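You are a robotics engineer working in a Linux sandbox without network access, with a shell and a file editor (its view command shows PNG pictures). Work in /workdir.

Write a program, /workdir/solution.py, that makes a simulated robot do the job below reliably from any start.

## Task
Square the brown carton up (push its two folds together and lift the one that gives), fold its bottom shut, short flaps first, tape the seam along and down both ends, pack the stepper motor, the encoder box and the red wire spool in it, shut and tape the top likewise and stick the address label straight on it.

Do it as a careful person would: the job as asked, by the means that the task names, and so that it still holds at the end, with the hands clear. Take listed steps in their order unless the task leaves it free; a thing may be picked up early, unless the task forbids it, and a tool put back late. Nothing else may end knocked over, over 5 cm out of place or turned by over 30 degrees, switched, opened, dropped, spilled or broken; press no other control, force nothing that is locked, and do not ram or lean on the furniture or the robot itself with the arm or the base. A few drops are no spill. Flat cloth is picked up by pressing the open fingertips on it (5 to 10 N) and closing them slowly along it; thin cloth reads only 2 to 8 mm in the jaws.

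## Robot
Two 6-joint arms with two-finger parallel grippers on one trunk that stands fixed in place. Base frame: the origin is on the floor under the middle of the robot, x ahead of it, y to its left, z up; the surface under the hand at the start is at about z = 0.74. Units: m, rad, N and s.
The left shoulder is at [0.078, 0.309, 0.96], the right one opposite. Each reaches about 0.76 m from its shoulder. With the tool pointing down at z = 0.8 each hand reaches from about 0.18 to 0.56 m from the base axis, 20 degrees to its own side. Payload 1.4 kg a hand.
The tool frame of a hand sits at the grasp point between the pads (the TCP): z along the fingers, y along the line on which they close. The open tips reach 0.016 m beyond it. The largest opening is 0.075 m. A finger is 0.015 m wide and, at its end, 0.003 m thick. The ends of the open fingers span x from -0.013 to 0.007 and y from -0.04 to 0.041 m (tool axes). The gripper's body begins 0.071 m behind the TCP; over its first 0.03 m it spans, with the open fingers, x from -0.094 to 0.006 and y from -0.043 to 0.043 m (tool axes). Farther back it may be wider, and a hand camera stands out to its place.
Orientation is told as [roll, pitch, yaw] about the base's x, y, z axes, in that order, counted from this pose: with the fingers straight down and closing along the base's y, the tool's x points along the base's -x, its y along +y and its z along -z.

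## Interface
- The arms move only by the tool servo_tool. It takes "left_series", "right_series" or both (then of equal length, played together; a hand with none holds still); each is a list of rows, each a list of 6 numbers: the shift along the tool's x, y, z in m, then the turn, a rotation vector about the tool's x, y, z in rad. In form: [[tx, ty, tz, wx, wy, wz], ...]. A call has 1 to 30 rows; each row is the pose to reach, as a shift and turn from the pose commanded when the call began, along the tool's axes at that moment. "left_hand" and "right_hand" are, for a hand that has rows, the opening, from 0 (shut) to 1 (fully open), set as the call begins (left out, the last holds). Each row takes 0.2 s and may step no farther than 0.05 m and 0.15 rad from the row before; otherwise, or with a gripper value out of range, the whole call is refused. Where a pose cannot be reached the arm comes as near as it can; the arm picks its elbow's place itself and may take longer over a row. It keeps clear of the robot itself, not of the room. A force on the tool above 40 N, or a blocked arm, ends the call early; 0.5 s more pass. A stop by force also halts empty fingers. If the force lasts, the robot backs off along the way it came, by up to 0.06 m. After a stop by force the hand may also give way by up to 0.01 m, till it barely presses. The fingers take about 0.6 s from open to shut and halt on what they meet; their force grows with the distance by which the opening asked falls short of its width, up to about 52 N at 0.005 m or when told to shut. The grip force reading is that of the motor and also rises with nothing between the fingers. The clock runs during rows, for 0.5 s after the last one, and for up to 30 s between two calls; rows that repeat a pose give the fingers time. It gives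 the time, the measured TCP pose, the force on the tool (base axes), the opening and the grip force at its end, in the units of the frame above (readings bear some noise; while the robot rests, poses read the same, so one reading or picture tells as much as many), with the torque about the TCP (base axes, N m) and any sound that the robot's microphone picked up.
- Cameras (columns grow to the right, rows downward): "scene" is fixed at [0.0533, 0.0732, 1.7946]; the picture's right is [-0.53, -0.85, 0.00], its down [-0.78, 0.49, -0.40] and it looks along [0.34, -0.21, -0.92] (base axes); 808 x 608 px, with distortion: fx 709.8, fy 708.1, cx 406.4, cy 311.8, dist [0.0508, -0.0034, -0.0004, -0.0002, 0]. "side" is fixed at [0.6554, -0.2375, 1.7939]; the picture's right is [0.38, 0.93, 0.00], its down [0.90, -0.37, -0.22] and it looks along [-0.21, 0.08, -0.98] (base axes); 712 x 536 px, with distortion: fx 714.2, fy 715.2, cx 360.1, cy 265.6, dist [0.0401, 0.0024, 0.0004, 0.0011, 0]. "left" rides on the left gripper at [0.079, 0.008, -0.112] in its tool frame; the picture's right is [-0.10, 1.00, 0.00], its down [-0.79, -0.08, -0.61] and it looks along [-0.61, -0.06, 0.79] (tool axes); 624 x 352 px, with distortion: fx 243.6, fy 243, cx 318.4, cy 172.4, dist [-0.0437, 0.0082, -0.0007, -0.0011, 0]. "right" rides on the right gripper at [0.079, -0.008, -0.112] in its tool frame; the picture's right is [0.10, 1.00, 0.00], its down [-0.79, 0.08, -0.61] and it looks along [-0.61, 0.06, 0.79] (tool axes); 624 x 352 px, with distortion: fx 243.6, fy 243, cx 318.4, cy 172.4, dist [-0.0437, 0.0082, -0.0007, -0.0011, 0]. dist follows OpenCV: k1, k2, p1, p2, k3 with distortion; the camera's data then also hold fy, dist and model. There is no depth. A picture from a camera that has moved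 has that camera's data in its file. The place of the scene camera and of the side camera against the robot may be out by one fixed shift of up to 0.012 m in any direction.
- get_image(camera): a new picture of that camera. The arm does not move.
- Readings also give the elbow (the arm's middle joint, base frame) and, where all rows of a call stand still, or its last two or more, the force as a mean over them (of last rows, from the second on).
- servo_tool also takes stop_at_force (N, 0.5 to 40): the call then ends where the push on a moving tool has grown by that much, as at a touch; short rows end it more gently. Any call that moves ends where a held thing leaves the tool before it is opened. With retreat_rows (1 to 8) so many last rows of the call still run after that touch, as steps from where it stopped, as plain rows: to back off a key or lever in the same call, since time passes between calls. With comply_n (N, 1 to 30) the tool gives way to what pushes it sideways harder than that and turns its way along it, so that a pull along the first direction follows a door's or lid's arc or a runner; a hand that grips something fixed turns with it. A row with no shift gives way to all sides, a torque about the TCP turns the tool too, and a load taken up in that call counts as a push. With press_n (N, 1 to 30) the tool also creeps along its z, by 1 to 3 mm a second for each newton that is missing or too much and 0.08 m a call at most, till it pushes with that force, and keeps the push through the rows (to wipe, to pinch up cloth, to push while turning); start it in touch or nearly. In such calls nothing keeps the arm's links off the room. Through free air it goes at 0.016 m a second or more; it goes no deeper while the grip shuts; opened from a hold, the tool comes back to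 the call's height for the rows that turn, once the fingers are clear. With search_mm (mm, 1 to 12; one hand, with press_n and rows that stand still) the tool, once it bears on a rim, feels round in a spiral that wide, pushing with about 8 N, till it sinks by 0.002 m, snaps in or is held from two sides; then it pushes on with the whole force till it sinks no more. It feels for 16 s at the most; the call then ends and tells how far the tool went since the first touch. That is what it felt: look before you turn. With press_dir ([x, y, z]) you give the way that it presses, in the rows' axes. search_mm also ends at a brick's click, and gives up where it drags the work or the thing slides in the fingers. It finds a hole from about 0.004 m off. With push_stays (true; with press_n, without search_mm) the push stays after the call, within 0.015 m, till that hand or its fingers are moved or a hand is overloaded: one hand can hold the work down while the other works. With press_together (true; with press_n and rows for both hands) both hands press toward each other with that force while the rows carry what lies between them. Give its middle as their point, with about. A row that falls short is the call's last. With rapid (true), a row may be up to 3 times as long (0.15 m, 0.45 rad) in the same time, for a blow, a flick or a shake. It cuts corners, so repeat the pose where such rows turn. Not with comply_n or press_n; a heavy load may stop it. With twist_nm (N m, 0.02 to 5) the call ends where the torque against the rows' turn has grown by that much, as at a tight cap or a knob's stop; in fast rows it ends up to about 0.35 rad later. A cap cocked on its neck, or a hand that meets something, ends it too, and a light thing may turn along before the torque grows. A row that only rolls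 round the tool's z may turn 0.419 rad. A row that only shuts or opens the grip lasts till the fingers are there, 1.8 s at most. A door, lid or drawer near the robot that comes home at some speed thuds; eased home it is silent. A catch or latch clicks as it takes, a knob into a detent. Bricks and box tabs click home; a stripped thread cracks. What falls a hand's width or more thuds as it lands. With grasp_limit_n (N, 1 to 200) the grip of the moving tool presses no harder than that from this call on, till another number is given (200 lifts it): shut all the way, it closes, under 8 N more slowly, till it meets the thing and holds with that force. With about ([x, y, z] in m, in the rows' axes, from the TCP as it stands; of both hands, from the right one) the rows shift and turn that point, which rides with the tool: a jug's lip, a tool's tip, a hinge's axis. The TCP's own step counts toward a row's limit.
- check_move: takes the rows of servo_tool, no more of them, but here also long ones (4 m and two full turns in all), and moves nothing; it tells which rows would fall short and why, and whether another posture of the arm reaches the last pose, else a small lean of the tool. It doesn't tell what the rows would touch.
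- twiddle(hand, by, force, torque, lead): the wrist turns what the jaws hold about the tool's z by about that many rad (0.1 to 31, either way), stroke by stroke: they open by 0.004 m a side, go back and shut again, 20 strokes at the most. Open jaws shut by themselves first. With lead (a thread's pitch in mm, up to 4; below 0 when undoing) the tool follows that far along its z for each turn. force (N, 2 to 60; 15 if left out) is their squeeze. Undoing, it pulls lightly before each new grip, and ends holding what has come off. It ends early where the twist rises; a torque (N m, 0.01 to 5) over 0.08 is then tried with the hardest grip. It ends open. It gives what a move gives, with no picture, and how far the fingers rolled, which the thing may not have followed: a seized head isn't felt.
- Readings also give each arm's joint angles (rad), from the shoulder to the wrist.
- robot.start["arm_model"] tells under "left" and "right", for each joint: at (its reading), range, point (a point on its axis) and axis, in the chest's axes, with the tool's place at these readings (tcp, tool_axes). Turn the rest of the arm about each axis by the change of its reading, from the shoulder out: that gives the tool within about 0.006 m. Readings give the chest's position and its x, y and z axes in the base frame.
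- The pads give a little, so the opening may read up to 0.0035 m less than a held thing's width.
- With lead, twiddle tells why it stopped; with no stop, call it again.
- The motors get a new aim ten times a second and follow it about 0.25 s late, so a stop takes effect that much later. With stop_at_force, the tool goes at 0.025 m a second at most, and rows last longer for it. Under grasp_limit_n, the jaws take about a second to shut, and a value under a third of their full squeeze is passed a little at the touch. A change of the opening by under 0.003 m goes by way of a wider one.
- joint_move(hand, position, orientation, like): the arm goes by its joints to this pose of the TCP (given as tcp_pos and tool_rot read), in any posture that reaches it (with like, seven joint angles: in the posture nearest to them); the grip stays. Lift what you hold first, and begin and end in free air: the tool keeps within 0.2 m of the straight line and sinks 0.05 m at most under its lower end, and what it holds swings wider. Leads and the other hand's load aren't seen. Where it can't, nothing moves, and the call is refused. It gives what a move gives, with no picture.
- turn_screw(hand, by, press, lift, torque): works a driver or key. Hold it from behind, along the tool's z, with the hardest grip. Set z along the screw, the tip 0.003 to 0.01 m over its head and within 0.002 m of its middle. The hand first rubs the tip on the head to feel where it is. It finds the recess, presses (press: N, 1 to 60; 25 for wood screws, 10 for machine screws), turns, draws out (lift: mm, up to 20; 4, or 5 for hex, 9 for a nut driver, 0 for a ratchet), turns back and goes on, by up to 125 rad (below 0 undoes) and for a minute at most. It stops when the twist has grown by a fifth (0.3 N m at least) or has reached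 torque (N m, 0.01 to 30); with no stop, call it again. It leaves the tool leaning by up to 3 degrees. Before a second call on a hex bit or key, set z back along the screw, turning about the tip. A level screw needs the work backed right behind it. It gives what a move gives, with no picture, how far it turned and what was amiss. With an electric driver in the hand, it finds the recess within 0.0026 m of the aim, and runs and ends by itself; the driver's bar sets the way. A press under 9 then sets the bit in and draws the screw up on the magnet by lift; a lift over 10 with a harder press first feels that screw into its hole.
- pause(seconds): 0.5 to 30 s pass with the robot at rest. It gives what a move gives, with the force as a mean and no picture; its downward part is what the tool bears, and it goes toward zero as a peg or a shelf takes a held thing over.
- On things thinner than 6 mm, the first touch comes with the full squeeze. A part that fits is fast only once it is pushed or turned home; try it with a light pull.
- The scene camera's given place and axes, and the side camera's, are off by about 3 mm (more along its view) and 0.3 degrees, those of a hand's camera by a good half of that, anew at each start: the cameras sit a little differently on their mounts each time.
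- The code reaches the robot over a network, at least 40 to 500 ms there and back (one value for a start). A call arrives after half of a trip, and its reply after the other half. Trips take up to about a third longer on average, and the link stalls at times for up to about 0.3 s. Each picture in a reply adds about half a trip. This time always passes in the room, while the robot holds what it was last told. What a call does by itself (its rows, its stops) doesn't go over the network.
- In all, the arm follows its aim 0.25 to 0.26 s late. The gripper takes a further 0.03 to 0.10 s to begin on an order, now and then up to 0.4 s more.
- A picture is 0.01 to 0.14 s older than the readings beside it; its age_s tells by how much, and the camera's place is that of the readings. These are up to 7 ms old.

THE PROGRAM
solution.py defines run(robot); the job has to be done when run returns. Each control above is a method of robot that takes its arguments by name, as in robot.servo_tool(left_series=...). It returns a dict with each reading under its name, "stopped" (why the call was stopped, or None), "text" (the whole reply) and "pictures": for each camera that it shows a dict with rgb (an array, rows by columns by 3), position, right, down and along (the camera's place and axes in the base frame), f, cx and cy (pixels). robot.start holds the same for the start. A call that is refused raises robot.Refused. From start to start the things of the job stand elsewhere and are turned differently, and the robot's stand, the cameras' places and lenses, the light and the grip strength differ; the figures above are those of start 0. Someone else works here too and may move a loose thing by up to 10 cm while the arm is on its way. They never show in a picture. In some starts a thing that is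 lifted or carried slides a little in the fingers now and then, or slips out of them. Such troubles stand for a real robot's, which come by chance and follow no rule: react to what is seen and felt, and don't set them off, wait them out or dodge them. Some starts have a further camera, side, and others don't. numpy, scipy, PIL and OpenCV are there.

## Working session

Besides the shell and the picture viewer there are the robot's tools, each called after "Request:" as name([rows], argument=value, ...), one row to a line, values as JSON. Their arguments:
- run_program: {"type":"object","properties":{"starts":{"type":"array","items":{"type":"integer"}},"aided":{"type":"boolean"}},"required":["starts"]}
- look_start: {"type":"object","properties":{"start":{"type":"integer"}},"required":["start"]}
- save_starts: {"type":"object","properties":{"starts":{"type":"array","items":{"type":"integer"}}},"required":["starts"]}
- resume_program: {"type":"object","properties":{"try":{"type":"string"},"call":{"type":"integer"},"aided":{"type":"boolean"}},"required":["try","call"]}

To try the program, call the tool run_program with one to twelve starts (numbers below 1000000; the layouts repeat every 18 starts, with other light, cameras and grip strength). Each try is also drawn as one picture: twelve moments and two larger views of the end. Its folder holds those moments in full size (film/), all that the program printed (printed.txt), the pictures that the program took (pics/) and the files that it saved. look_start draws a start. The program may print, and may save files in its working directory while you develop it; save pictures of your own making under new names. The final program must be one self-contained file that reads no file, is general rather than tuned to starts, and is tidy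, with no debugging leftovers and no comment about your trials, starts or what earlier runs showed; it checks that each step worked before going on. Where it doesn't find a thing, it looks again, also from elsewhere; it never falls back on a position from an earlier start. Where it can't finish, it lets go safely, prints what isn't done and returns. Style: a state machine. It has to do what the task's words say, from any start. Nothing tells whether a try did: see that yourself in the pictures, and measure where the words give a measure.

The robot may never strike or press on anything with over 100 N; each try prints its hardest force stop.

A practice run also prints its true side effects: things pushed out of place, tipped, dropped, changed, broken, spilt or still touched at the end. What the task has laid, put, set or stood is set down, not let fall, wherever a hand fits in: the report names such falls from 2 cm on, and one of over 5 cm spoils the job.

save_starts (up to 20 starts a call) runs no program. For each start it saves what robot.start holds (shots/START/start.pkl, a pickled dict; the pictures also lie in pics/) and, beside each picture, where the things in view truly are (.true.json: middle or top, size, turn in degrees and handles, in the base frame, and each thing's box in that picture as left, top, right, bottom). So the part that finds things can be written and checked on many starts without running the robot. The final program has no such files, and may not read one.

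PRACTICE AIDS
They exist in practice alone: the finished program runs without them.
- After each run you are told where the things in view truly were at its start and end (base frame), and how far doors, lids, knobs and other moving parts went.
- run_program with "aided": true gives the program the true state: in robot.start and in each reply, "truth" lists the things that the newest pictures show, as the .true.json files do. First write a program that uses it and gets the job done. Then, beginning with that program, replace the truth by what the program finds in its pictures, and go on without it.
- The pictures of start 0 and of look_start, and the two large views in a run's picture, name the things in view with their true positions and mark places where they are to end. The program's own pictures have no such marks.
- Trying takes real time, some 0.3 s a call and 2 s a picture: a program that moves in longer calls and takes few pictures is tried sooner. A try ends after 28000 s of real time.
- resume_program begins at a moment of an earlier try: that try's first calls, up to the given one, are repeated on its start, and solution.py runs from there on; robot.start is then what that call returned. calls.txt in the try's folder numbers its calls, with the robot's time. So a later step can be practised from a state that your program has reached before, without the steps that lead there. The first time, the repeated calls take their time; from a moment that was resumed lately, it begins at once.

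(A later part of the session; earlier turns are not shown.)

```bash
cd /workdir && cat src/see.py src/find.py
```

```text
CARD_COLOUR = 0.21, 0.29


def solid(T, *half):
    """Points along the edges of a box."""
    half = V(*half)
    points = []
    for k in range(3):
        along = np.linspace(-1, 1, 2 + int(half[k] / 0.02))
        points += [np.roll([t, a, b], k) for t in along for a in (-1, 1) for b in (-1, 1)]
    return apply(T, np.array(points) * half)


def solids(boxes):
    return [solid(inv(where), *half) for where, half in boxes]


def drum(T, radius, half):
    """Points on the rims of a cylinder that stands along z."""
    a = np.linspace(0, 2 * math.pi, 25)[1:]
    return apply(T, [(radius * math.cos(t), radius * math.sin(t), z) for t in a for z in (-half, half)])


def own_hand(opening):
    """Fingers and body of the hand in its tool frame."""
    blade = [(.008, .017, .004), (-.009, .017, .004), (-.046, -.027, .014), (-.096, -.047, .024), (-.096, -.06, .024), (.008, -.06, .024)]
    fingers = [np.array([(x, s * (opening / 2 + y), z) for x, z, thick in blade for y in (-.001, thick)]) for s in (-1, 1)]
    return fingers + [solid(frame([-.044, 0, -.069]), .052, .058, .014)]


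def sample(image, uv):
    uv = np.asarray(uv, np.float32)
    return cv2.remap(image, uv[..., 0], uv[..., 1], cv2.INTER_LINEAR, borderMode=cv2.BORDER_REPLICATE)


class View:
    """A picture without its distortion, and what the robot itself hides in it."""

    def __init__(self, camera, picture, angles=None):
        self.camera, self.angles = camera, angles
        self.K = np.array([[picture['f'], 0, picture['cx']], [0, picture.get('fy', picture['f']), picture['cy']], [0, 0, 1]])
        dist = np.array(picture.get('dist', np.zeros(5)), float)
        self.rgb = cv2.undistort(picture['rgb'], self.K, dist)
        self.hidden = (cv2.undistort(np.full(self.rgb.shape[:2], 255, np.uint8), self.K, dist) < 250).astype(np.float32)
        self.hidden[[0, -1]] = self.hidden[:, [0, -1]] = 1
        self.pose = self.told = frame(picture['position'], np.array([picture['right'], picture['down'], picture['along']]).T)
        log = np.log(cv2.GaussianBlur(self.rgb.astype(np.float32), (0, 0), 0.6) + 4)
        self.colour = np.dstack([log[..., 0] - log[..., 1], log[..., 1] - log[..., 2], log.mean(2)])
        self.balance(np.zeros(2))

    def balance(self, cast):
        """Redness, warmth and shade (against the table's), without the camera's colour cast."""
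        self.red = self.colour[..., 0] - cast[0]
        self.warm = self.red + self.colour[..., 1] - cast[1]
        table = (abs(self.warm - 0.13) < 0.05) & (self.hidden == 0)
        self.shade = (np.percentile(self.colour[..., 2][table], 70) if table.sum() > 2000 else 5.1) - self.colour[..., 2]

    def project(self, points):
        p = apply(inv(self.pose), points)
        return (p / np.maximum(p[..., 2:], 0.005)) @ self.K[:2].T, p[..., 2]

    def pull(self, points, normals):
        """By how many pixels along its normal each point's image moves for a metre of the point's own motion."""
        p = apply(inv(self.pose), points)
        g = normals * self.K.diagonal()[:2] / p[:, 2:]
        return np.c_[g, -(g * p[:, :2]).sum(1) / p[:, 2]] @ self.pose[:3, :3].T

    def hull(self, points):
        """The points of a convex part that make its outline, by number, and their pixels."""
        uv, depth = self.project(points)
        ahead = np.flatnonzero(depth > 0.015)
        if len(ahead) < 3:
            return ahead[:0], uv[:0]
        order = ahead[cv2.convexHull(uv[ahead].astype(np.float32), returnPoints=False)[:, 0]]
        return order, uv[order]

    def mask(self, parts):
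        mask = np.zeros(self.hidden.shape, np.uint8)
        for uv in (self.hull(part)[1] for part in parts):
            if len(uv):
                cv2.fillConvexPoly(mask, np.round(16 * uv).astype(np.int32), 1, shift=4)
        return mask

    def hide(self, parts, margin=3):
        self.hidden = np.maximum(self.hidden, cv2.dilate(self.mask(parts), np.ones((2 * margin + 1,) * 2)))

    def hide_balls(self, centres, radii):
        for (u, v), depth, radius in zip(*self.project(centres), radii):
            if depth > 2 * radius and abs(u) + abs(v) < 3000:
                cv2.circle(self.hidden, (int(u), int(v)), int(self.K[0, 0] * (radius + 0.018) / depth), 1, -1)

    def outline(self, parts, spacing=5):
        """Places on the outline of the parts: as blends (i, j, t) of their points, with pixels and outward normals."""
        mask, found, first = self.mask(parts).astype(np.float32), [], 0
        for part in parts:
            order, uv = self.hull(part)
            if len(uv) >= 3:
                side = np.roll(uv, -1, 0) - uv
                length = np.maximum(np.linalg.norm(side, axis=1), 1e-6)
                ends = np.cumsum(length)
                along = np.arange(spacing / 2, ends[-1], spacing)
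                k = np.searchsorted(ends, along)
                t = 1 - (ends[k] - along) / length[k]
                i, j = order[k], np.roll(order, -1)[k]
                depth = self.project(part)[1]
                blend = t * depth[i] / (t * depth[i] + (1 - t) * depth[j])
                found.append(np.c_[first + i, first + j, blend, uv[k] + t[:, None] * side[k], side[k, ::-1] * [1, -1] / length[k, None]])
            first += len(part)
        found = np.concatenate(found + [np.zeros((0, 7))])
        if len(found):
            beyond = (found[:, 3:5] + 2.5 * found[:, 5:])[None]
            found = found[(sample(mask, beyond)[0] < 0.3) & (sample(self.hidden, found[None, :, 3:5])[0] == 0)]
        return found

    def borders(self, places, likeness, reach):
        """How far outwards from each place the thing really ends, and how plainly (0 to 1)."""
        width = max(3, reach // 4)
        steps = np.arange(-reach - width, reach + width + 1)
        uv = places[:, None, 3:5] + steps[:, None] * places[:, None, 5:]
        like, hidden = sample(likeness, uv), sample(self.hidden, uv)
        slope = np.arange(-width, width + 1)
        kernel = (-np.sign(slope) * (width + 1 - abs(slope))).astype(np.float32)[None]
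        step = cv2.filter2D(like, -1, kernel / kernel.clip(0).sum())[:, width:-width]
        step *= cv2.blur(hidden, (2 * width + 1, 1))[:, width:-width] < 0.01
        offsets = steps[width:-width]
        best = (step * (1 - 0.4 * (offsets / reach) ** 2)).argmax(1).clip(1, 2 * reach - 1)
        before, peak, after = (step[np.arange(len(step)), best + k] for k in (-1, 0, 1))
        fine = np.clip(0.5 * (after - before) / np.maximum(2 * peak - before - after, 1e-3), -1, 1)
        return offsets[best] + fine, np.clip(2.5 * (peak - 0.2), 0, 1)


class Eyes:
    """The cameras, and what has been learnt of their errors: offsets of the joints and of the mounts, twelve numbers a camera."""
    CAMERAS = ('left', 'right', 'scene', 'side')
    ON_HAND = np.r_[np.radians([1.2, .6, .7, 2.2, 1.4, 1.4]), [.002] * 3, [.0035] * 3]
    FIXED = np.r_[[1e-4] * 6, [.008] * 3, [.005] * 3]
    SLACK = np.radians([.15, .2, .25, .7, .7, .7])

    def __init__(self, bot):
        self.bot = bot
        self.fixed = [c for c in ('scene', 'side') if c in bot.robot.start['pictures']]
        self.errors = np.zeros(48)
        self.errors[[3, 15]] = rad(1.5)
        self.doubt = np.diag(np.r_[self.ON_HAND, self.ON_HAND, self.FIXED, self.FIXED] ** 2)
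        self.cast = {camera: np.zeros(2) for camera in self.CAMERAS}
        self.mount = {}
        for side in SIDES:
            self.mount[side] = inv(bot.reading(side)) @ View(side, bot.robot.start['pictures'][side]).told
            bot.offset[side] = self.errors[self.slot(side)][:6]

    def slot(self, camera):
        return slice(12 * self.CAMERAS.index(camera), 12 * self.CAMERAS.index(camera) + 12)

    def shoot(self, camera):
        bot = self.bot
        picture = bot.robot.get_image(camera=camera)['pictures'][camera]
        view = View(camera, picture, bot.read_angles(camera) if camera in SIDES else None)
        if camera in SIDES:
            view.hide([apply(bot.reading(camera), part) for part in own_hand(bot.opening(camera))])
        else:
            view.hide(solids(TRUNK[:1]))
        view.balance(self.cast[camera])
        view.pose = self.place(view, self.errors[self.slot(camera)])
        for side in SIDES:
            if side != camera:
                arm, q = bot.arm[side], bot.angles(side)
                shoulder, elbow = arm.joints(q)[:2]
                view.hide_balls(*Limb(arm, bot.opening(side)).body(q))
                view.hide_balls(np.linspace(shoulder - .08 * EZ, elbow, 9), [.045] * 9)
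        return view

    def place(self, view, errors, slack=0):
        """Where the camera truly was, given its errors and the play of the joints in that posture."""
        pose = view.told
        if view.angles is not None:
            arm = self.bot.arm[view.camera]
            pose = arm.pose(view.angles + errors[:6] + slack) @ inv(arm.pose(view.angles)) @ pose
        return pose @ frame(errors[6:9], rot(errors[9:]))

    def fit(self, views, models, reaches=(24, 16, 10, 6, 4)):
        """The numbers of each model, near its guess, with which its outline lies on that in the views; and the cameras' errors."""
        ends = np.cumsum([0] + [len(model.guess) for model in models])
        n = ends[-1]
        prior = np.concatenate([model.guess for model in models] + [self.errors, np.zeros(6 * len(views))])
        weight = np.diag(np.concatenate([model.spread for model in models] + [np.ones(48), np.tile(self.SLACK, len(views))]) ** -2.0)
        weight[n:n + 48, n:n + 48] = np.linalg.inv(self.doubt)
        columns = [np.r_[np.arange(n, n + 48)[self.slot(v.camera)], n + 48 + 6 * k + np.arange(6)] for k, v in enumerate(views)]
        likes = [[model.likeness(view).astype(np.float32) for view in views] for model in models]
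        x = prior.copy()
        for reach in reaches:
            rows, nudges = [(np.zeros((0, len(x))), *np.zeros((3, 0)))], []
            for view, own in zip(views, columns):
                view.pose, *nudged = (self.place(view, e[:12], e[12:]) for e in x[own] + 1e-5 * np.eye(19, 18, -1))
                nudges.append([view.pose @ inv(T) for T in nudged])
            for k, model in enumerate(models):
                numbers = x[ends[k]:ends[k + 1]]
                parts = model.shape(numbers)
                points = np.concatenate(parts)
                motion = np.stack([np.concatenate(model.shape(numbers + d)) - points for d in 1e-4 * np.eye(len(numbers))], -1) / 1e-4
                for view, own, like, nudged in zip(views, columns, likes[k], nudges):
                    places = view.outline(parts)
                    if len(places):
                        i, j, t = places[:, 0].astype(int), places[:, 1].astype(int), places[:, 2:3]
                        p = (1 - t) * points[i] + t * points[j]
                        pull = view.pull(p, places[:, 5:])
                        J = np.zeros((len(p), len(x)))
                        J[:, ends[k]:ends[k + 1]] = np.einsum('pi,pin->pn', pull, (1 - t[..., None]) * motion[i] + t[..., None] * motion[j])
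                        J[:, own] = np.stack([(pull * (apply(T, p) - p)).sum(1) for T in nudged], 1) / 1e-5
                        rows.append((J, *view.borders(places, like, reach), np.full(len(p), k)))
            J, offset, plain, whose = (np.concatenate(column) for column in zip(*rows))
            change = np.zeros(len(x))
            for scale in np.geomspace(reach, max(0.7, reach / 6), 6):
                w = plain / (1 + ((J @ change - offset) / scale) ** 2) ** 2 / (2 + 0.2 * scale) ** 2
                information = (J.T * w) @ J + weight
                change = np.linalg.solve(information, (J.T * w) @ offset - weight @ (x - prior))
            x += change
        for view, own in zip(views, columns):
            view.pose = self.place(view, x[own][:12], x[own][12:])
        good = (np.abs(J @ change - offset) < 2) & (plain > 0.2)
        doubt = np.linalg.inv(information)
        return Fit(x[:n], min(good[whose == k].sum() / max(np.sum(whose == k), 20) for k in range(len(models))), np.sqrt(doubt.diagonal()[:n]),
                   x[n:n + 48], doubt[n:n + 48, n:n + 48], {v.camera: x[own][12:] for v, own in zip(views, columns)})

    def learn(self, fit):
        """Keeps the errors; an arm that has just looked also keeps most of the play that its last view showed."""
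        self.errors, self.doubt = fit.errors, fit.doubt
        for side in SIDES:
            self.bot.offset[side] = self.errors[self.slot(side)][:6] + 0.7 * fit.slack.get(side, 0)

    def balance(self, views, card):
        """Each camera's colour cast, from points that lie on cardboard."""
        for camera in {view.camera for view in views}:
            own = [view for view in views if view.camera == camera]
            seen = np.concatenate([sample(v.colour, uv)[0][sample(v.hidden, uv)[0] == 0] for v in own for uv in [v.project(card)[0][None]]])
            if len(seen) > 10:
                self.cast[camera] = np.clip(np.median(seen, 0)[:2] - CARD_COLOUR, -0.12, 0.12)
            for view in own:
                view.balance(self.cast[camera])

    def vantage(self, side, target, Rs, distance):
        """Poses of the hand from which its camera sees the target in the free band above the fingers."""
        camera = self.mount[side]
        ahead = camera[:3, 3] + distance * camera[:3, :3] @ unit(V(0, -0.38, 1))
        return frame(target - Rs @ ahead, Rs)


Model = namedtuple('Model', 'shape likeness guess spread')
Fit = namedtuple('Fit', 'numbers share spread errors doubt slack')


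def like_card(view):
    return np.clip(view.warm / 0.45, -0.5, 2.2) - 3 * np.clip(2 * view.red - view.warm - 0.15, 0, 0.3)


def like_brown(view):
    return np.clip(1.6 - abs(view.warm - 0.52) / 0.15, 0, 1) * (view.red < 0.42)


def like_table(view):
    return np.clip(view.warm / 0.13, 0, 1) * np.clip(1 - view.shade / 0.8, 0, 1) * (view.warm < 0.3) + like_brown(view)


def like_red(view):
    return np.clip((2 * view.red - view.warm - 0.15) / 0.3, 0, 1)


def like_blue(view):
    return np.clip((-view.warm - 0.3) / 0.3, 0, 1)


def like_dark(view):
    return np.clip((view.shade - 0.3) / 0.4, 0, 1) * (view.warm < 0.05)


def like_thing(view):
    """Whatever is colder, redder or much darker than the table."""
    return np.clip(np.maximum(np.maximum((0.12 - view.warm) / 0.12, like_red(view)), (view.shade - 0.6) / 0.4), 0, 1)


def like_paper(view):
    return np.clip(0.6 - 1.2 * view.shade, -0.3, 1) - np.clip(view.warm / 0.25, 0, 0.6)


def like_print(view):
    """Paper with brown pictures on it."""
    return np.clip((0.12 - view.warm) / 0.1, 0, 1) * (view.warm > -0.06) * (view.shade < 0.5) + like_brown(view)


CELL = 0.005
MAP = np.dstack(np.meshgrid(np.arange(0.1, 0.95, CELL), np.arange(-0.85, 0.42, CELL), indexing='ij'))


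def overhead(views, likeness, height):
    """A map of the table from above: the mean likeness of what the views show at this height over it."""
    points = np.dstack([MAP, np.full(MAP.shape[:2], TABLE + height)])
    total, weight = 0, 0.03
    for view in views:
        uv, depth = view.project(points)
        ray = view.pose[:3, 3] - points
        w = (depth > 0.05) * (sample(view.hidden, uv) == 0) * ray[..., 2] ** 2 / (ray ** 2).sum(-1)
        total, weight = total + w * sample(likeness(view).astype(np.float32), uv), weight + w
    return (total / weight).astype(np.float32)


def search(views, patches, yaws, allowed=True):
    """The x, y and yaw at which the patches (likeness, height, x, y, half length, half width, rim) stand out best, and how well."""
    maps = [overhead(views, *patch[:2]) for patch in patches]
    reach = int(max(math.hypot(abs(x) + a + rim, abs(y) + b + rim) for _, _, x, y, a, b, rim in patches) / CELL) + 1
    grid = CELL * np.dstack(np.mgrid[-reach:reach + 1, -reach:reach + 1])
    best = None
    for yaw in np.radians(yaws):
        score = 0
        for image, (_, _, x, y, a, b, rim) in zip(maps, patches):
            out = (abs(grid @ Rz(yaw)[:2, :2] - [x, y]) - [a, b]).max(-1)
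            inner, ring = np.clip(0.5 - out / CELL, 0, 1), (out > 0) & (out < rim)
            score = score + cv2.filter2D(image, -1, inner / inner.sum() - ring / max(ring.sum(), 1), borderType=cv2.BORDER_CONSTANT)
        score = np.where(allowed, score / len(patches), -1)
        cell = np.unravel_index(score.argmax(), score.shape)
        if best is None or score[cell] > best[1]:
            best = V(*MAP[cell], yaw), float(score[cell])
    return best


def table_edges(views, middle):
    """The x of the table's front edge and the y of its left edge, given a place on it."""
    top = overhead(views, like_table, 0)
    xs, ys = MAP[:, 0, 0], MAP[0, :, 1]

    def rise(profile):
        return np.convolve(np.pad(profile, 7, 'edge'), [1] * 7 + [0] + [-1] * 7, 'valid')
    front = xs[np.argmax(rise(top[:, abs(ys - middle[1]) < 0.3].mean(1)) * (xs < middle[0]))]
    left = ys[np.argmax(-rise(top[(xs > front) & (xs < front + 0.45)].mean(0)) * (ys > middle[1] + 0.2))]
    return float(front), float(left)


# The carton: half its inner length and width, the height of its walls, its flaps and its board.
LONG, SHORT, WALL, FLAP, BOARD = 0.11, 0.08, 0.091, 0.08, 0.0035
TUBE = WALL / 2 + FLAP
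ITEMS = 'stepper motor', 'encoder box', 'red wire spool'
MOTOR, ENCODER, SPOOL = ITEMS
GUN, LABEL, LEAFLET, FLAT, CARTON = 'tape gun', 'label feeder', 'leaflet', 'flat carton', 'carton'


def part(x, y, z, *half, lean=0.0):
    return frame([x, y, z], Ry(lean)), V(*half)


# Each thing in its own frame on the table: its boxes, the patches by which it is found, its yaws and the least score of a find.
Kind = namedtuple('Kind', 'parts patches yaws least')
KINDS = {
    FLAT: Kind([part(-.08, 0, .0107, .11, TUBE, .0018), part(.08, 0, .0018, .11, TUBE, .0018),
                part(.11, 0, .008, .08, TUBE, .0018, lean=.035), part(-.11, 0, .0045, .08, TUBE, .0018, lean=.035)],
               [(like_brown, .008, 0, 0, .19, TUBE, .03)], range(0, 180, 3), .45),
    GUN: Kind([part(.036, .009, .029, .05, .05, .029), part(-.088, -.017, .029, .066, .011, .016), part(.115, -.035, .029, .04, .028, .029)],
              [(like_red, .055, .036, .009, .03, .03, .02), (like_red, .04, -.088, -.017, .066, .011, .015)], range(-180, 180, 4), .3),
    LABEL: Kind([part(-.037, 0, .037, .06, .059, .037), part(0, 0, .075, .0475, .031, .001)],
                [(like_paper, .075, 0, 0, .0475, .031, .02), (like_dark, .075, -.073, 0, .022, .058, 0), (like_dark, .04, -.037, 0, .058, .058, .04)],
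                range(90, 271, 5), .25),
    LEAFLET: Kind([part(.135, 0, .11, .04, .21, .163, lean=.63)],
                  [(like_print, 0, .03, 0, .03, .21, .025), (like_brown, .05, .04, 0, .03, .19, .02)], range(-30, 31, 3), .08),
    ENCODER: Kind([part(0, 0, .0225, .0375, .024, .0225)],
                  [(like_blue, .035, 0, 0, .0375, .024, .02), (like_thing, .045, 0, 0, .0375, .024, .015)], range(0, 180, 10), .15),
    SPOOL: Kind([part(0, 0, .019, .024, .024, .019)],
                [(like_red, .018, 0, 0, .03, .03, 0)] * 3 + [(like_thing, .035, 0, 0, .022, .022, .02)], [0, 45], .15),
    MOTOR: Kind([part(0, 0, .02, .021, .021, .02), part(0, 0, .05, .003, .003, .01)],
                [(like_thing, .038, 0, 0, .021, .021, .02), (like_thing, .008, 0, 0, .021, .021, .02)], range(0, 90, 15), .2),
}


def boxes_of(name, place):
    return [box(on_table(*place) @ T, *half) for T, half in KINDS[name].parts]


def outline_of(name, place):
    """The convex parts whose outline the cameras are to find, and the likeness by which they do."""
    T = on_table(*place)
    if name == GUN:
        return [drum(T @ frame([.036, .009, .053]), .037, .002), solids(boxes_of(name, place))[1]]
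    if name == SPOOL:
        return [drum(T @ frame([0, 0, .019]), .026, .019)]
    if name == MOTOR:
        return [np.concatenate([solid(T @ frame([0, 0, .02]), *half, .02) for half in ((.021, .017), (.017, .021))])]
    return solids(boxes_of(name, place))[name == LABEL:]


LIKENESS = {FLAT: like_card, GUN: like_red, LABEL: like_paper, ENCODER: like_thing, SPOOL: like_thing, MOTOR: like_thing}


def model_of(name, place, spread=0.012):
    return Model(lambda p: outline_of(name, p), LIKENESS[name], place, [spread, spread, 0.3 if name in ITEMS else 0.08])


def clear_of(name, place, margin):
    """The cells of the map that lie this far from a thing."""
    return distances(np.dstack([MAP, np.full(MAP.shape[:2], TABLE + 0.02)]), [(T, half + EZ) for T, half in boxes_of(name, place)]) > margin


def refine(eyes, name, views, place, reaches=(10, 8, 6, 4, 3)):
    """The best fit of the thing's outline near a place, whose yaw may be unsure."""
    turns = {ENCODER: (0, 45, 90, 135), MOTOR: (0, 30, 60)}.get(name, (0,))
    return max((eyes.fit(views, [model_of(name, place + [0, 0, rad(turn)])], reaches) for turn in turns), key=lambda fit: fit.share)


def stays_left(views, place):
    """The flat carton's place, turned so that its x points to the fold that stays down: the slits lie nearer to that one."""
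    def slits(x):
        points = apply(on_table(*place, .012), [(x + d, s * y, 0) for d in np.linspace(-.012, .012, 25) for y in (.07, .09, .11) for s in (-1, 1)])
        lines = [np.where(sample(v.hidden, uv) == 0, sample(v.shade, uv), np.nan) for v in views for uv in [v.project(points)[0].reshape(25, 6, 2)]]
        return np.nansum([np.ptp(line, axis=0) for line in lines])
    return place + [0, 0, math.pi * (slits(-.03) > slits(.03))]


def take_stock(eyes, views):
    """The places of all things that the views show, and the table's front and left edges; the cameras are calibrated on the way."""
    def find(name, allowed):
        place, score = search(views, KINDS[name].patches, KINDS[name].yaws, allowed)
        if score < KINDS[name].least:
            raise Trouble('the %s is not to be seen' % name)
        return place
    fit = eyes.fit(views, [model_of(FLAT, find(FLAT, True), 0.02)], (30, 24, 16, 10, 6, 4))
    places = {FLAT: stays_left(views, fit.numbers)}
    eyes.balance(views, apply(on_table(*places[FLAT], .01), [(x, y, 0) for x in np.linspace(-.15, .15, 9) for y in np.linspace(-.1, .1, 7)]))
    front, left = table_edges(views, places[FLAT])
    X, Y = MAP[..., 0] - places[FLAT][0], MAP[..., 1] - places[FLAT][1]
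    free = (MAP[..., 0] > front + 0.01) & (MAP[..., 1] < left - 0.015) & clear_of(FLAT, places[FLAT], 0.012)
    for name in (GUN, LABEL, LEAFLET, ENCODER, SPOOL, MOTOR):
        places[name] = find(name, free & ((abs(X - 0.27) < 0.15) & (abs(Y) < 0.25) if name == LEAFLET else True))
        if name in ITEMS:
            places[name] = refine(eyes, name, views, places[name]).numbers
        free &= clear_of(name, places[name], 0.06 if name == GUN else -0.01 if name == LABEL else 0.012)
        if name == LEAFLET:
            free &= (MAP - places[name][:2]) @ level(places[name][2])[:2] < 0.03
    names = [name for name in places if name != LEAFLET]
    fit = eyes.fit(views, [model_of(name, places[name]) for name in names], (14, 10, 8, 6, 4, 3))
    eyes.learn(fit._replace(slack={}))
    places.update(zip(names, fit.numbers.reshape(-1, 3)))
    return places, front + 0.008, left - 0.005
```

```bash
cd /workdir && cat src/job.py src/dev.py exp/w.py exp/s2.py tools/base.py tools/t7.py tools/sim.py mk.sh last.sh; ls runs
```

```text
class Job:
    """The state machine: each state is a method that does one step, checks it and names the next state."""

    def __init__(self, robot):
        self.bot = Bot(robot)
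        self.eyes = Eyes(self.bot)
        self.things = {}
        self.loads = {s: NO_LOAD for s in SIDES}

    def limb(self, side, opening=None):
        return Limb(self.bot.arm[side], self.bot.opening(side) if opening is None else opening, self.loads[side])

    def obstacles(self, side=None, but=()):
        """All that is in the way of one arm, or of both."""
        boxes = TRUNK + [TABLE_TOP] + [b for name, parts in self.things.items() if name not in but for b in parts]
        return boxes + ([self.limb(OTHER[side]).body(self.bot.angles(OTHER[side]))] if side else [])

    def travel(self, side, goal, opening=None, but=(), speed=0.22):
        """Through free air to a pose."""
        bot = self.bot
        q, room = bot.arm[side].solve(goal)
        if room < -0.1:
            raise Trouble('a pose is out of reach')
        limb = self.limb(side, max(bot.opening(side), opening or 0))
        way = limb.route(bot.angles(side), bot.arm[side].within(q), self.obstacles(side, but))
        bot.swing({side: way}, speed, grips=None if opening is None else {side: opening})

    def park(self, *sides):
        for side in sides:
            self.travel(side, tip_at(V(.27, .5 * OUT[side], .98), tilted(rad(25) * OUT[side], rad(25))))

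    def look(self, side, target, distances, wrist=None, steep=2.0):
        """A picture of the target by this hand's camera, from above and without much of a move."""
        bot = self.bot
        poses = np.concatenate([self.eyes.vantage(side, target, ANY_WAY, d) for d in distances])
        ray = target - (poses @ self.eyes.mount[side])[:, :3, 3]
        slope = np.arccos(-ray[:, 2] / np.linalg.norm(ray, axis=1))
        poses, slope = poses[slope < 1.1], slope[slope < 1.1]
        q, mark = self.limb(side, OPEN).rate(poses, self.obstacles(side), False)
        far = 0.1 * ((q - bot.angles(side)) ** 2).sum(1) if wrist is None else ((q[:, 3:] - np.radians(wrist)) ** 2).sum(1)
        self.travel(side, poses[np.argmin(6 * (1 - mark) ** 2 + steep * slope ** 2 + far)], OPEN)
        return self.eyes.shoot(side)


import os, sys, time, pickle, glob, traceback
np.set_printoptions(precision=3, suppress=True, linewidth=220)
FROM = None
try: START = int(os.getcwd().split('start')[-1])
except ValueError: START = -1
say = print
if START >= 0:
    LOG = open('log.txt', 'w', buffering=1)
    def print(*a, **k): say(*a, file=LOG, **k)
class Rec:
    def __init__(self, robot):
        self.r = robot; self.start = robot.start; self.Refused = robot.Refused; self.n = 0; self.truth = {}; self.pics = []; self.saves = []; self.log = {}; self.bot = None
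        self.take(robot.start)
    def take(self, r):
        self.fresh = {x['name'].replace('brown carton ', ''): x for x in r.get('truth') or []}
        self.truth.update(self.fresh)
    def __getattr__(self, k):
        f = getattr(self.r, k)
        def g(**kw):
            r = f(**kw); self.n += 1; self.take(r)
            self.log[self.n] = dict(now={a: v for a, v in (self.bot.now if k == 'get_image' else r).items() if a not in ('pictures', 'truth')}, truth=dict(self.truth), fresh=list(self.fresh), offset={s: o.copy() for s, o in self.bot.offset.items()})
            if k == 'get_image': self.pics.append((self.n, kw['camera'], getattr(self.bot, 'tag', '')))
            if r.get('stopped'): print('#%d STOPPED %s' % (self.n, r['stopped']))
            for line in r.get('text', '').split('\n'):
                if 'out of reach' in line or 'would meet' in line or ('heard' in line and 'rip' not in line): print('#%d NOTE %s' % (self.n, line[:160]))
            return r
        return g
    def save(self):
        pickle.dump(dict(log=self.log, start=self.start0, pictures=self.pictures, pics=self.pics, saves=self.saves), open('state.pkl', 'wb'))
def cs(b):
    T = b.robot.fresh; s = ''
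    c = T.get('brown carton')
    if c: s += 'C%s y%d t%d ' % (c['centre'], c['yaw'], c['tilt'])
    for n in sorted(T):
        if 'now' in T[n] and (n == 'right wall' or 'wall' not in n) and (abs(T[n]['now']) > 2 or 'wall' in n): s += ''.join(w[0] for w in n.split())[:2] + ':%d ' % T[n]['now']
    return s
def show(b, tag='', sides=SIDES, truth=True):
    s = '#%d %s t=%.0f' % (b.robot.n, tag, b.now['t'])
    for side in sides:
        s += ' | %s %s lag%s F%s g%.0f' % (side[0], b.pose(side)[:3, 3], np.round(b.lag(side) * 1e3).astype(int), np.round(b.now[side + '_force']).astype(int), b.opening(side) * 1e3)
    print(s + (' | ' + cs(b) if truth else ''))
def describe(T):
    z = T[:3, 2]; y = heading(z); t = math.acos(-z[2]); r = rotvec(tilted(y, t).T @ T[:3, :3])[2]
    return '(%d %d %d)' % (deg(y), deg(t), deg(r))
def true_flat(T):
    bw, lw = T['back wall'], T['left wall']; u = unit((np.array(bw['pivot']) - lw['pivot']) * [1, 1, 0]); C = np.array(bw['pivot']) - .19 * u
    return V(C[0], C[1], heading(-u))
def true_box(T):
    """carton frame: x right wall -> left wall, y front -> back, z bottom -> top"""
    f = np.array(T['brown carton']['centre']); B = np.array(T['right wall']['pivot']); z = -unit(T['right wall']['axis'])
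    k = np.array(T['back wall']['centre'])
    x = unit(np.array(T['left wall']['pivot']) - T['back wall']['pivot']); x = unit(x - z * (z @ x))
    return frame((f + k) / 2, np.column_stack([x, np.cross(z, x), z]))
def layout(n):
    import json
    T = {}
    for f in glob.glob('/workdir/shots/*/pics/*.true.json'):
        if int(f.split('/')[3]) % 18 == n % 18: T.update({t['name']: t for t in json.load(open(f))['things']})
    return T
X0 = [.22, .17, .22, .22, .32, .32, .27, .27, .37, .22, .27, .17, .27, .32, .22, .32, .27, .22]
GY = [-.561, -.511, -.561, -.511, -.511, -.561, -.561, -.611, -.511, -.511, -.511, -.561, -.661, -.611, -.611, -.611, -.561, -.661]
def true_pose(t): return on_table(*t['centre'][:2], rad(t['yaw']))
def harness(robot, cls, main):
    rec = Rec(robot); t0 = time.time(); now = robot.start
    if FROM:
        old = pickle.load(open(glob.glob('/workdir/runs/%03d_start*/state.pkl' % FROM[0])[0], 'rb'))
        rec.start = dict(old['start'], pictures=old['pictures']); rec.n = FROM[1]; rec.saves = [s for s in old['saves'] if s[0] <= FROM[1]]
        rec.truth = dict(old['log'][FROM[1]]['truth']); rec.take(now)
    rec.start0 = {k: v for k, v in rec.start.items() if k != 'pictures'}; rec.pictures = rec.start['pictures']
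    job = cls(rec); rec.bot = b = job.bot
    def mark(tag):
        rec.saves.append((rec.n, tag, pickle.dumps(({k: v for k, v in job.__dict__.items() if k not in ('bot', 'eyes', 'mark')}, b.offset, b.sent, b.now if 'pictures' not in b.now else {k: v for k, v in b.now.items() if k != 'pictures'}, job.eyes.errors, job.eyes.doubt, job.eyes.cast))))
        print('== #%d t=%.0f %s' % (rec.n, b.now['t'], tag)); rec.save()
    job.mark = mark
    if FROM:
        s = [s for s in rec.saves if s[0] == FROM[1]][0]; d, b.offset, b.sent, b.now, job.eyes.errors, job.eyes.doubt, job.eyes.cast = pickle.loads(s[2]); job.__dict__.update(d); rec.saves = [x for x in rec.saves if x[0] < FROM[1]]
    try: main(job)
    except Exception: print(traceback.format_exc()); say('FAILED')
    finally: mark('end'); print('real %.0f s, sim %.0f' % (time.time() - t0, b.now['t']))
SIZES = {'stepper motor': (.021, .021, .03), 'encoder box': (.0375, .024, .0225), 'red wire spool': (.026, .026, .019)}
def true_world(j):
    T = layout(START); j.front, gy = X0[START % 18], GY[START % 18]
    for n, h in SIZES.items(): j.things[n] = [box(true_pose(T[n]) @ frame([0, 0, h[2]]), *h)]
    L = true_pose(T['address label']) @ frame([0, 0, .075], Rz(-math.pi / 2)); j.label = L
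    j.things['feeder'] = [box(L @ frame([-.036, 0, -.038]), .06, .06, .037)]
    G = frame([j.front + .224, gy, .769], Rz(rad(10))); j.gun = G
    j.things['gun'] = [box(G @ frame([.036, .009, 0]), .05, .05, .029), box(G @ frame([-.088, -.017, 0]), .066, .011, .016), box(G @ frame([.11, -.03, 0]), .043, .032, .029)]
    j.things['leaflet'] = [box(frame([j.front + .39, gy + .3, TABLE], Ry(rad(36))) @ frame([.05, 0, .165]), .05, .25, .165)]
def tp(b, *keys):
    for k, v in b.robot.fresh.items():
        if any(w in k for w in keys): print('   ', {a: c for a, c in v.items() if a != 'box'})
def run(robot): harness(robot, Job, main)
SURVEY = {'right': [(29, 1, 91, 75, 34, -105), (6, 25, 100, 41, 54, -96), (-1, -18, 114, 74, 5, -25), (-51, 7, 125, 40, -63, 93)],
          'left': [(4, 13, 115, 47, 54, -97), (-21, 5, 86, 79, 11, 10), (-53, -3, 100, 62, -24, 95), (-48, 38, 60, 75, -44, 78)]}
def main(j):
    b = j.bot; j.things['unknown'] = [box(frame([.65, -.2, .7]), .5, 1, .125), box(frame([.85, -.25, .9]), .3, .35, .11)]
    j.park('left'); b.tag = 'survey'
    for side in ('right', 'left'):
        for q in SURVEY[side]:
            j.travel(side, b.arm[side].pose(np.radians(q)), 0.0); j.eyes.shoot(side)
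        if side == 'right':
            j.park(side)
            for c in j.eyes.fixed: j.eyes.shoot(c)
    true_world(j); del j.things['unknown']; b.tag = 'near'
    for n in ITEMS: j.look('left', V(*layout(START)[n]['centre']), (.17, .2, .23))
    j.look('left', j.label[:3, 3], (.17, .2, .23))
    F = true_flat(b.robot.truth); C = V(F[0], F[1], TABLE); b.tag = 'cal'
    for w in ((40, 35, -60), (50, -35, 0)): j.look('left', C + .12 * level(F[2]), (.2, .23), w)
    j.park('left')
    for w in ((40, -45, 60), (50, 35, 0)): j.look('right', C - .12 * level(F[2]), (.2, .23), w)
    b.tag = 'near'; j.look('right', apply(j.gun, [-.03, 0, 0]), (.2, .23))
import os,sys,glob,pickle,json,time
for f in ('kin','bot','plan','see','find','job'): exec(open('/workdir/src/%s.py'%f).read())
np.set_printoptions(precision=3,suppress=True,linewidth=220)
class Fake:
    Refused=KeyError
    def __init__(s,start): s.start=start
def shot(s): return pickle.load(open(f'/workdir/shots/{s}/start.pkl','rb'))
def describe(T):
    z = T[:3, 2]; y = heading(z); t = math.acos(-z[2]); r = rotvec(tilted(y, t).T @ T[:3, :3])[2]
    return '(%d %d %d)' % (deg(y), deg(t), deg(r))
def draw(view,parts,col=(0,255,0),im=None,gain=None):
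    if im is None:
        im=view.rgb[:,:,::-1].astype(np.float32); im=np.clip(im*(gain or 130/im.mean()),0,255); im[view.hidden>0]=im[view.hidden>0]*.7+[60,0,0]; im=im.astype(np.uint8).copy()
    if len(parts):
        for p in view.outline(parts,3): cv2.circle(im,(int(round(p[3])),int(round(p[4]))),0,col,-1)
    return im
def sheet(ims,cols,scale=1,name='/workdir/v/a.png'):
    h=max(i.shape[0] for i in ims); w=max(i.shape[1] for i in ims)
    ims=[cv2.copyMakeBorder(i,0,h-i.shape[0],0,w-i.shape[1],0) for i in ims]; ims+=[ims[0]*0]*(-len(ims)%cols)
    cv2.imwrite(name,cv2.resize(np.vstack([np.hstack(ims[i:i+cols]) for i in range(0,len(ims),cols)]),None,fx=scale,fy=scale,interpolation=cv2.INTER_AREA if scale<1 else cv2.INTER_CUBIC))
def label(im,t): return cv2.putText(im,str(t),(3,16),0,.6,(0,255,255),2)
exec(open('/workdir/src/dev.py').read())
class Replay:
    """Rebuilds the views of a try: r=Replay(30,9); r.views(tag)"""
    Refused=KeyError
    def __init__(s,n,start=None):
        s.dir=glob.glob('/workdir/runs/%03d_start%s'%(n,'*' if start is None else start))[0]; s.d=pickle.load(open(s.dir+'/state.pkl','rb'))
        s.no=int(s.dir.split('start')[-1]); s.files=sorted(f for f in glob.glob(s.dir+'/pics/*.png') if '/000_' not in f)
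        s.start=dict(s.d['start']); s.start['pictures']=s.d.get('pictures') or {f.split('_')[-1][:-4]:s.load(f) for f in glob.glob(s.dir+'/pics/000_*.png')}
        s.bot=Bot(s); s.eyes=Eyes(s.bot); s.truth=s.d['log'][max(s.d['log'])]['truth']
    def load(s,f):
        c=json.load(open(f[:-4]+'.json')); c['rgb']=cv2.imread(f)[:,:,::-1].copy(); return c
    def get_image(s,camera): return dict(pictures={camera:s.load(s.file)})
    def view(s,k):
        n,cam,tag=s.d['pics'][k]; s.file=s.files[k]; assert cam in s.file.split('/')[-1]
        s.bot.now=s.d['log'][n]['now']; v=s.eyes.shoot(cam); v.n=n; v.tag=tag; v.truth=s.d['log'][n]['truth']; return v
    def views(s,*tags): return [s.view(k) for k,p in enumerate(s.d['pics']) if not tags or p[2] in tags]
exec(open('/workdir/tools/base.py').read())
def tru(s,r):
    T=layout(s); T.update(r.truth); x0,gy=X0[s%18],GY[s%18]; pl=lambda n,d=0:V(*T[n]['centre'][:2],rad(T[n]['yaw']+d))
    o={FLAT:true_flat(r.truth),GUN:V(x0+.224,gy,rad(10)),LABEL:pl('address label',-90),**{n:pl(n) for n in ITEMS}}
    if 'carton leaflet' in T: o[LEAFLET]=pl('carton leaflet',90); o[LEAFLET][:2]-=.0965*level(o[LEAFLET][2])[:2]
    return o,x0,gy+.79
PER={FLAT:180,ENCODER:180,MOTOR:90,SPOOL:1}
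def err(n,p,t): return '%4d %4d %4d'%(*((p-t)[:2]*1e3).round(),round(deg(wrap(p[2]-t[2],rad(PER.get(n,360)))))) if t is not None else str(p)
if __name__=='__main__':
  for a in sys.argv[2:]:
    tr,s=map(int,a.split(':')); r=Replay(tr,s); e=r.eyes; vs=[v for v in r.views('survey','fixed') if v.camera in SIDES or sys.argv[1]=='f']; T,x0,y1=tru(s,r); t0=time.time()
    try: P,fr,le=take_stock(e,vs)
    except Trouble as t: print(s,t); continue
    print('%2d'%s,'|'.join('%s%s'%(n[:3],err(n,p,T.get(n))) for n,p in P.items()),'edges %d %d'%((fr-x0)*1e3,(le-y1)*1e3),'%.0fs'%(time.time()-t0),np.degrees(e.errors[:6]).round(1),np.degrees(e.errors[12:18]).round(1))
    if tr==33:
        line='     near'
        for n,v in zip(ITEMS+(LABEL,GUN),r.views('near')):
            f=e.fit([v],[model_of(n,P[n])],(20,14,10,6,4,3)); line+=' |%s %s %.2f'%(n[:3],err(n,f.numbers,T.get(n)),f.share)
        print(line); f=e.fit(r.views('cal'),[model_of(FLAT,P[FLAT],.003)]); print('     cal',err(FLAT,f.numbers,T[FLAT]),'%.2f'%f.share,np.degrees(f.errors[:6]).round(1),np.degrees(f.errors[12:18]).round(1))
# kinematic stand-in for the robot: checks that a script runs
exec(open('/workdir/solution.py').read())
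import json
sys.path.insert(0,'/workdir/tools')
from lay import truth as _truth
class Sim:
    class Refused(Exception): pass
    def __init__(s,n):
        s.start=pickle.load(open(f'/workdir/shots/{n}/start.pkl','rb')); s.start['truth']=list(_truth(n).values()); s.now=dict(s.start); s.arm={k:Arm(s.start,k) for k in SIDES}
        s.T={k:frame(s.start[k+'_tcp_pos'],Rotation.from_euler('xyz',s.start[k+'_tool_rot']).as_matrix()@R_DOWN) for k in SIDES}
        s.K={k:inv(s.T[k])@View(k,s.start['pictures'][k]).told for k in SIDES}
    def servo_tool(s,**a):
        s.now=dict(s.now); s.now['stopped']=None; s.now['text']=''
        for k in SIDES:
            if k+'_series' not in a: continue
            P=[s.T[k]]+[s.T[k]@frame(r[:3],rot(r[3:])) for r in a[k+'_series']]
            for A,B in zip(P,P[1:]):
                d,w=gap(A,B)
                if d>.05 or w>.15: raise s.Refused('step %.3f %.3f'%(d,w))
            s.T[k]=P[-1]; q=s.arm[k].solve(P[-1])[0]; j=np.zeros(7); j[Arm.JOINTS]=q*s.arm[k].sign+[0,0,0,0,math.pi/2,0]
            s.now.update({k+'_tcp_pos':P[-1][:3,3],k+'_tool_rot':Rotation.from_matrix(P[-1][:3,:3]@R_DOWN).as_euler('xyz'),k+'_joint angles':j}); n=len(P)-1
            if k+'_hand' in a: s.now[k+'_finger_gap']=a[k+'_hand']*.075
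        s.now['t']+=.2*n+.8; return s.now
    def get_image(s,camera):
        p=dict(s.start['pictures'][camera])
        if camera in SIDES: K=s.T[camera]@s.K[camera]; p.update(position=K[:3,3],right=K[:3,0],down=K[:3,1],along=K[:3,2])
        return dict(text='',stopped=None,pictures={camera:p})
if __name__=='__main__':
    for n in sys.argv[1:]:
        os.chdir('/tmp'); print('--- start',n); START=int(n); run(Sim(int(n)))
#!/bin/bash
cd /workdir; cat src/kin.py src/bot.py src/plan.py src/see.py src/find.py src/job.py src/dev.py "$@" > solution.py; python3 -m py_compile solution.py && echo built
#!/bin/bash
# last.sh cols scale [glob of run dir] [first] [count]: montage of a run's own pictures
cd /workdir; d=$(ls -d runs/${3:-*} | tail -1); echo $d $(date +%H:%M); python3 tools/mont.py v/a.png ${1:-3} ${2:-0.7} $(ls $d/pics/*.png | grep -v /000_ | tail -n +${4:-1} | head -${5:-99})
002_start10
003_start10
004_start10
005_start10
006_start10
007_start10
008_start10
010_start10
011_start10
012_start10
013_start10
014_start10
015_start10
016_start10
017_start10
018_start10
019_start10
020_start10
021_start10
022_start10
023_start10
024_start10
025_start10
026_start10
027_start10
028_start13
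028_start5
028_start9
029_start0
029_start1
029_start11
029_start12
029_start15
029_start16
029_start3
029_start4
029_start6
029_start7
029_start8
029_start9
030_start11
030_start16
030_start6
030_start7
030_start9
031_start13
032_start13
033_start0
033_start10
033_start17
033_start6
```

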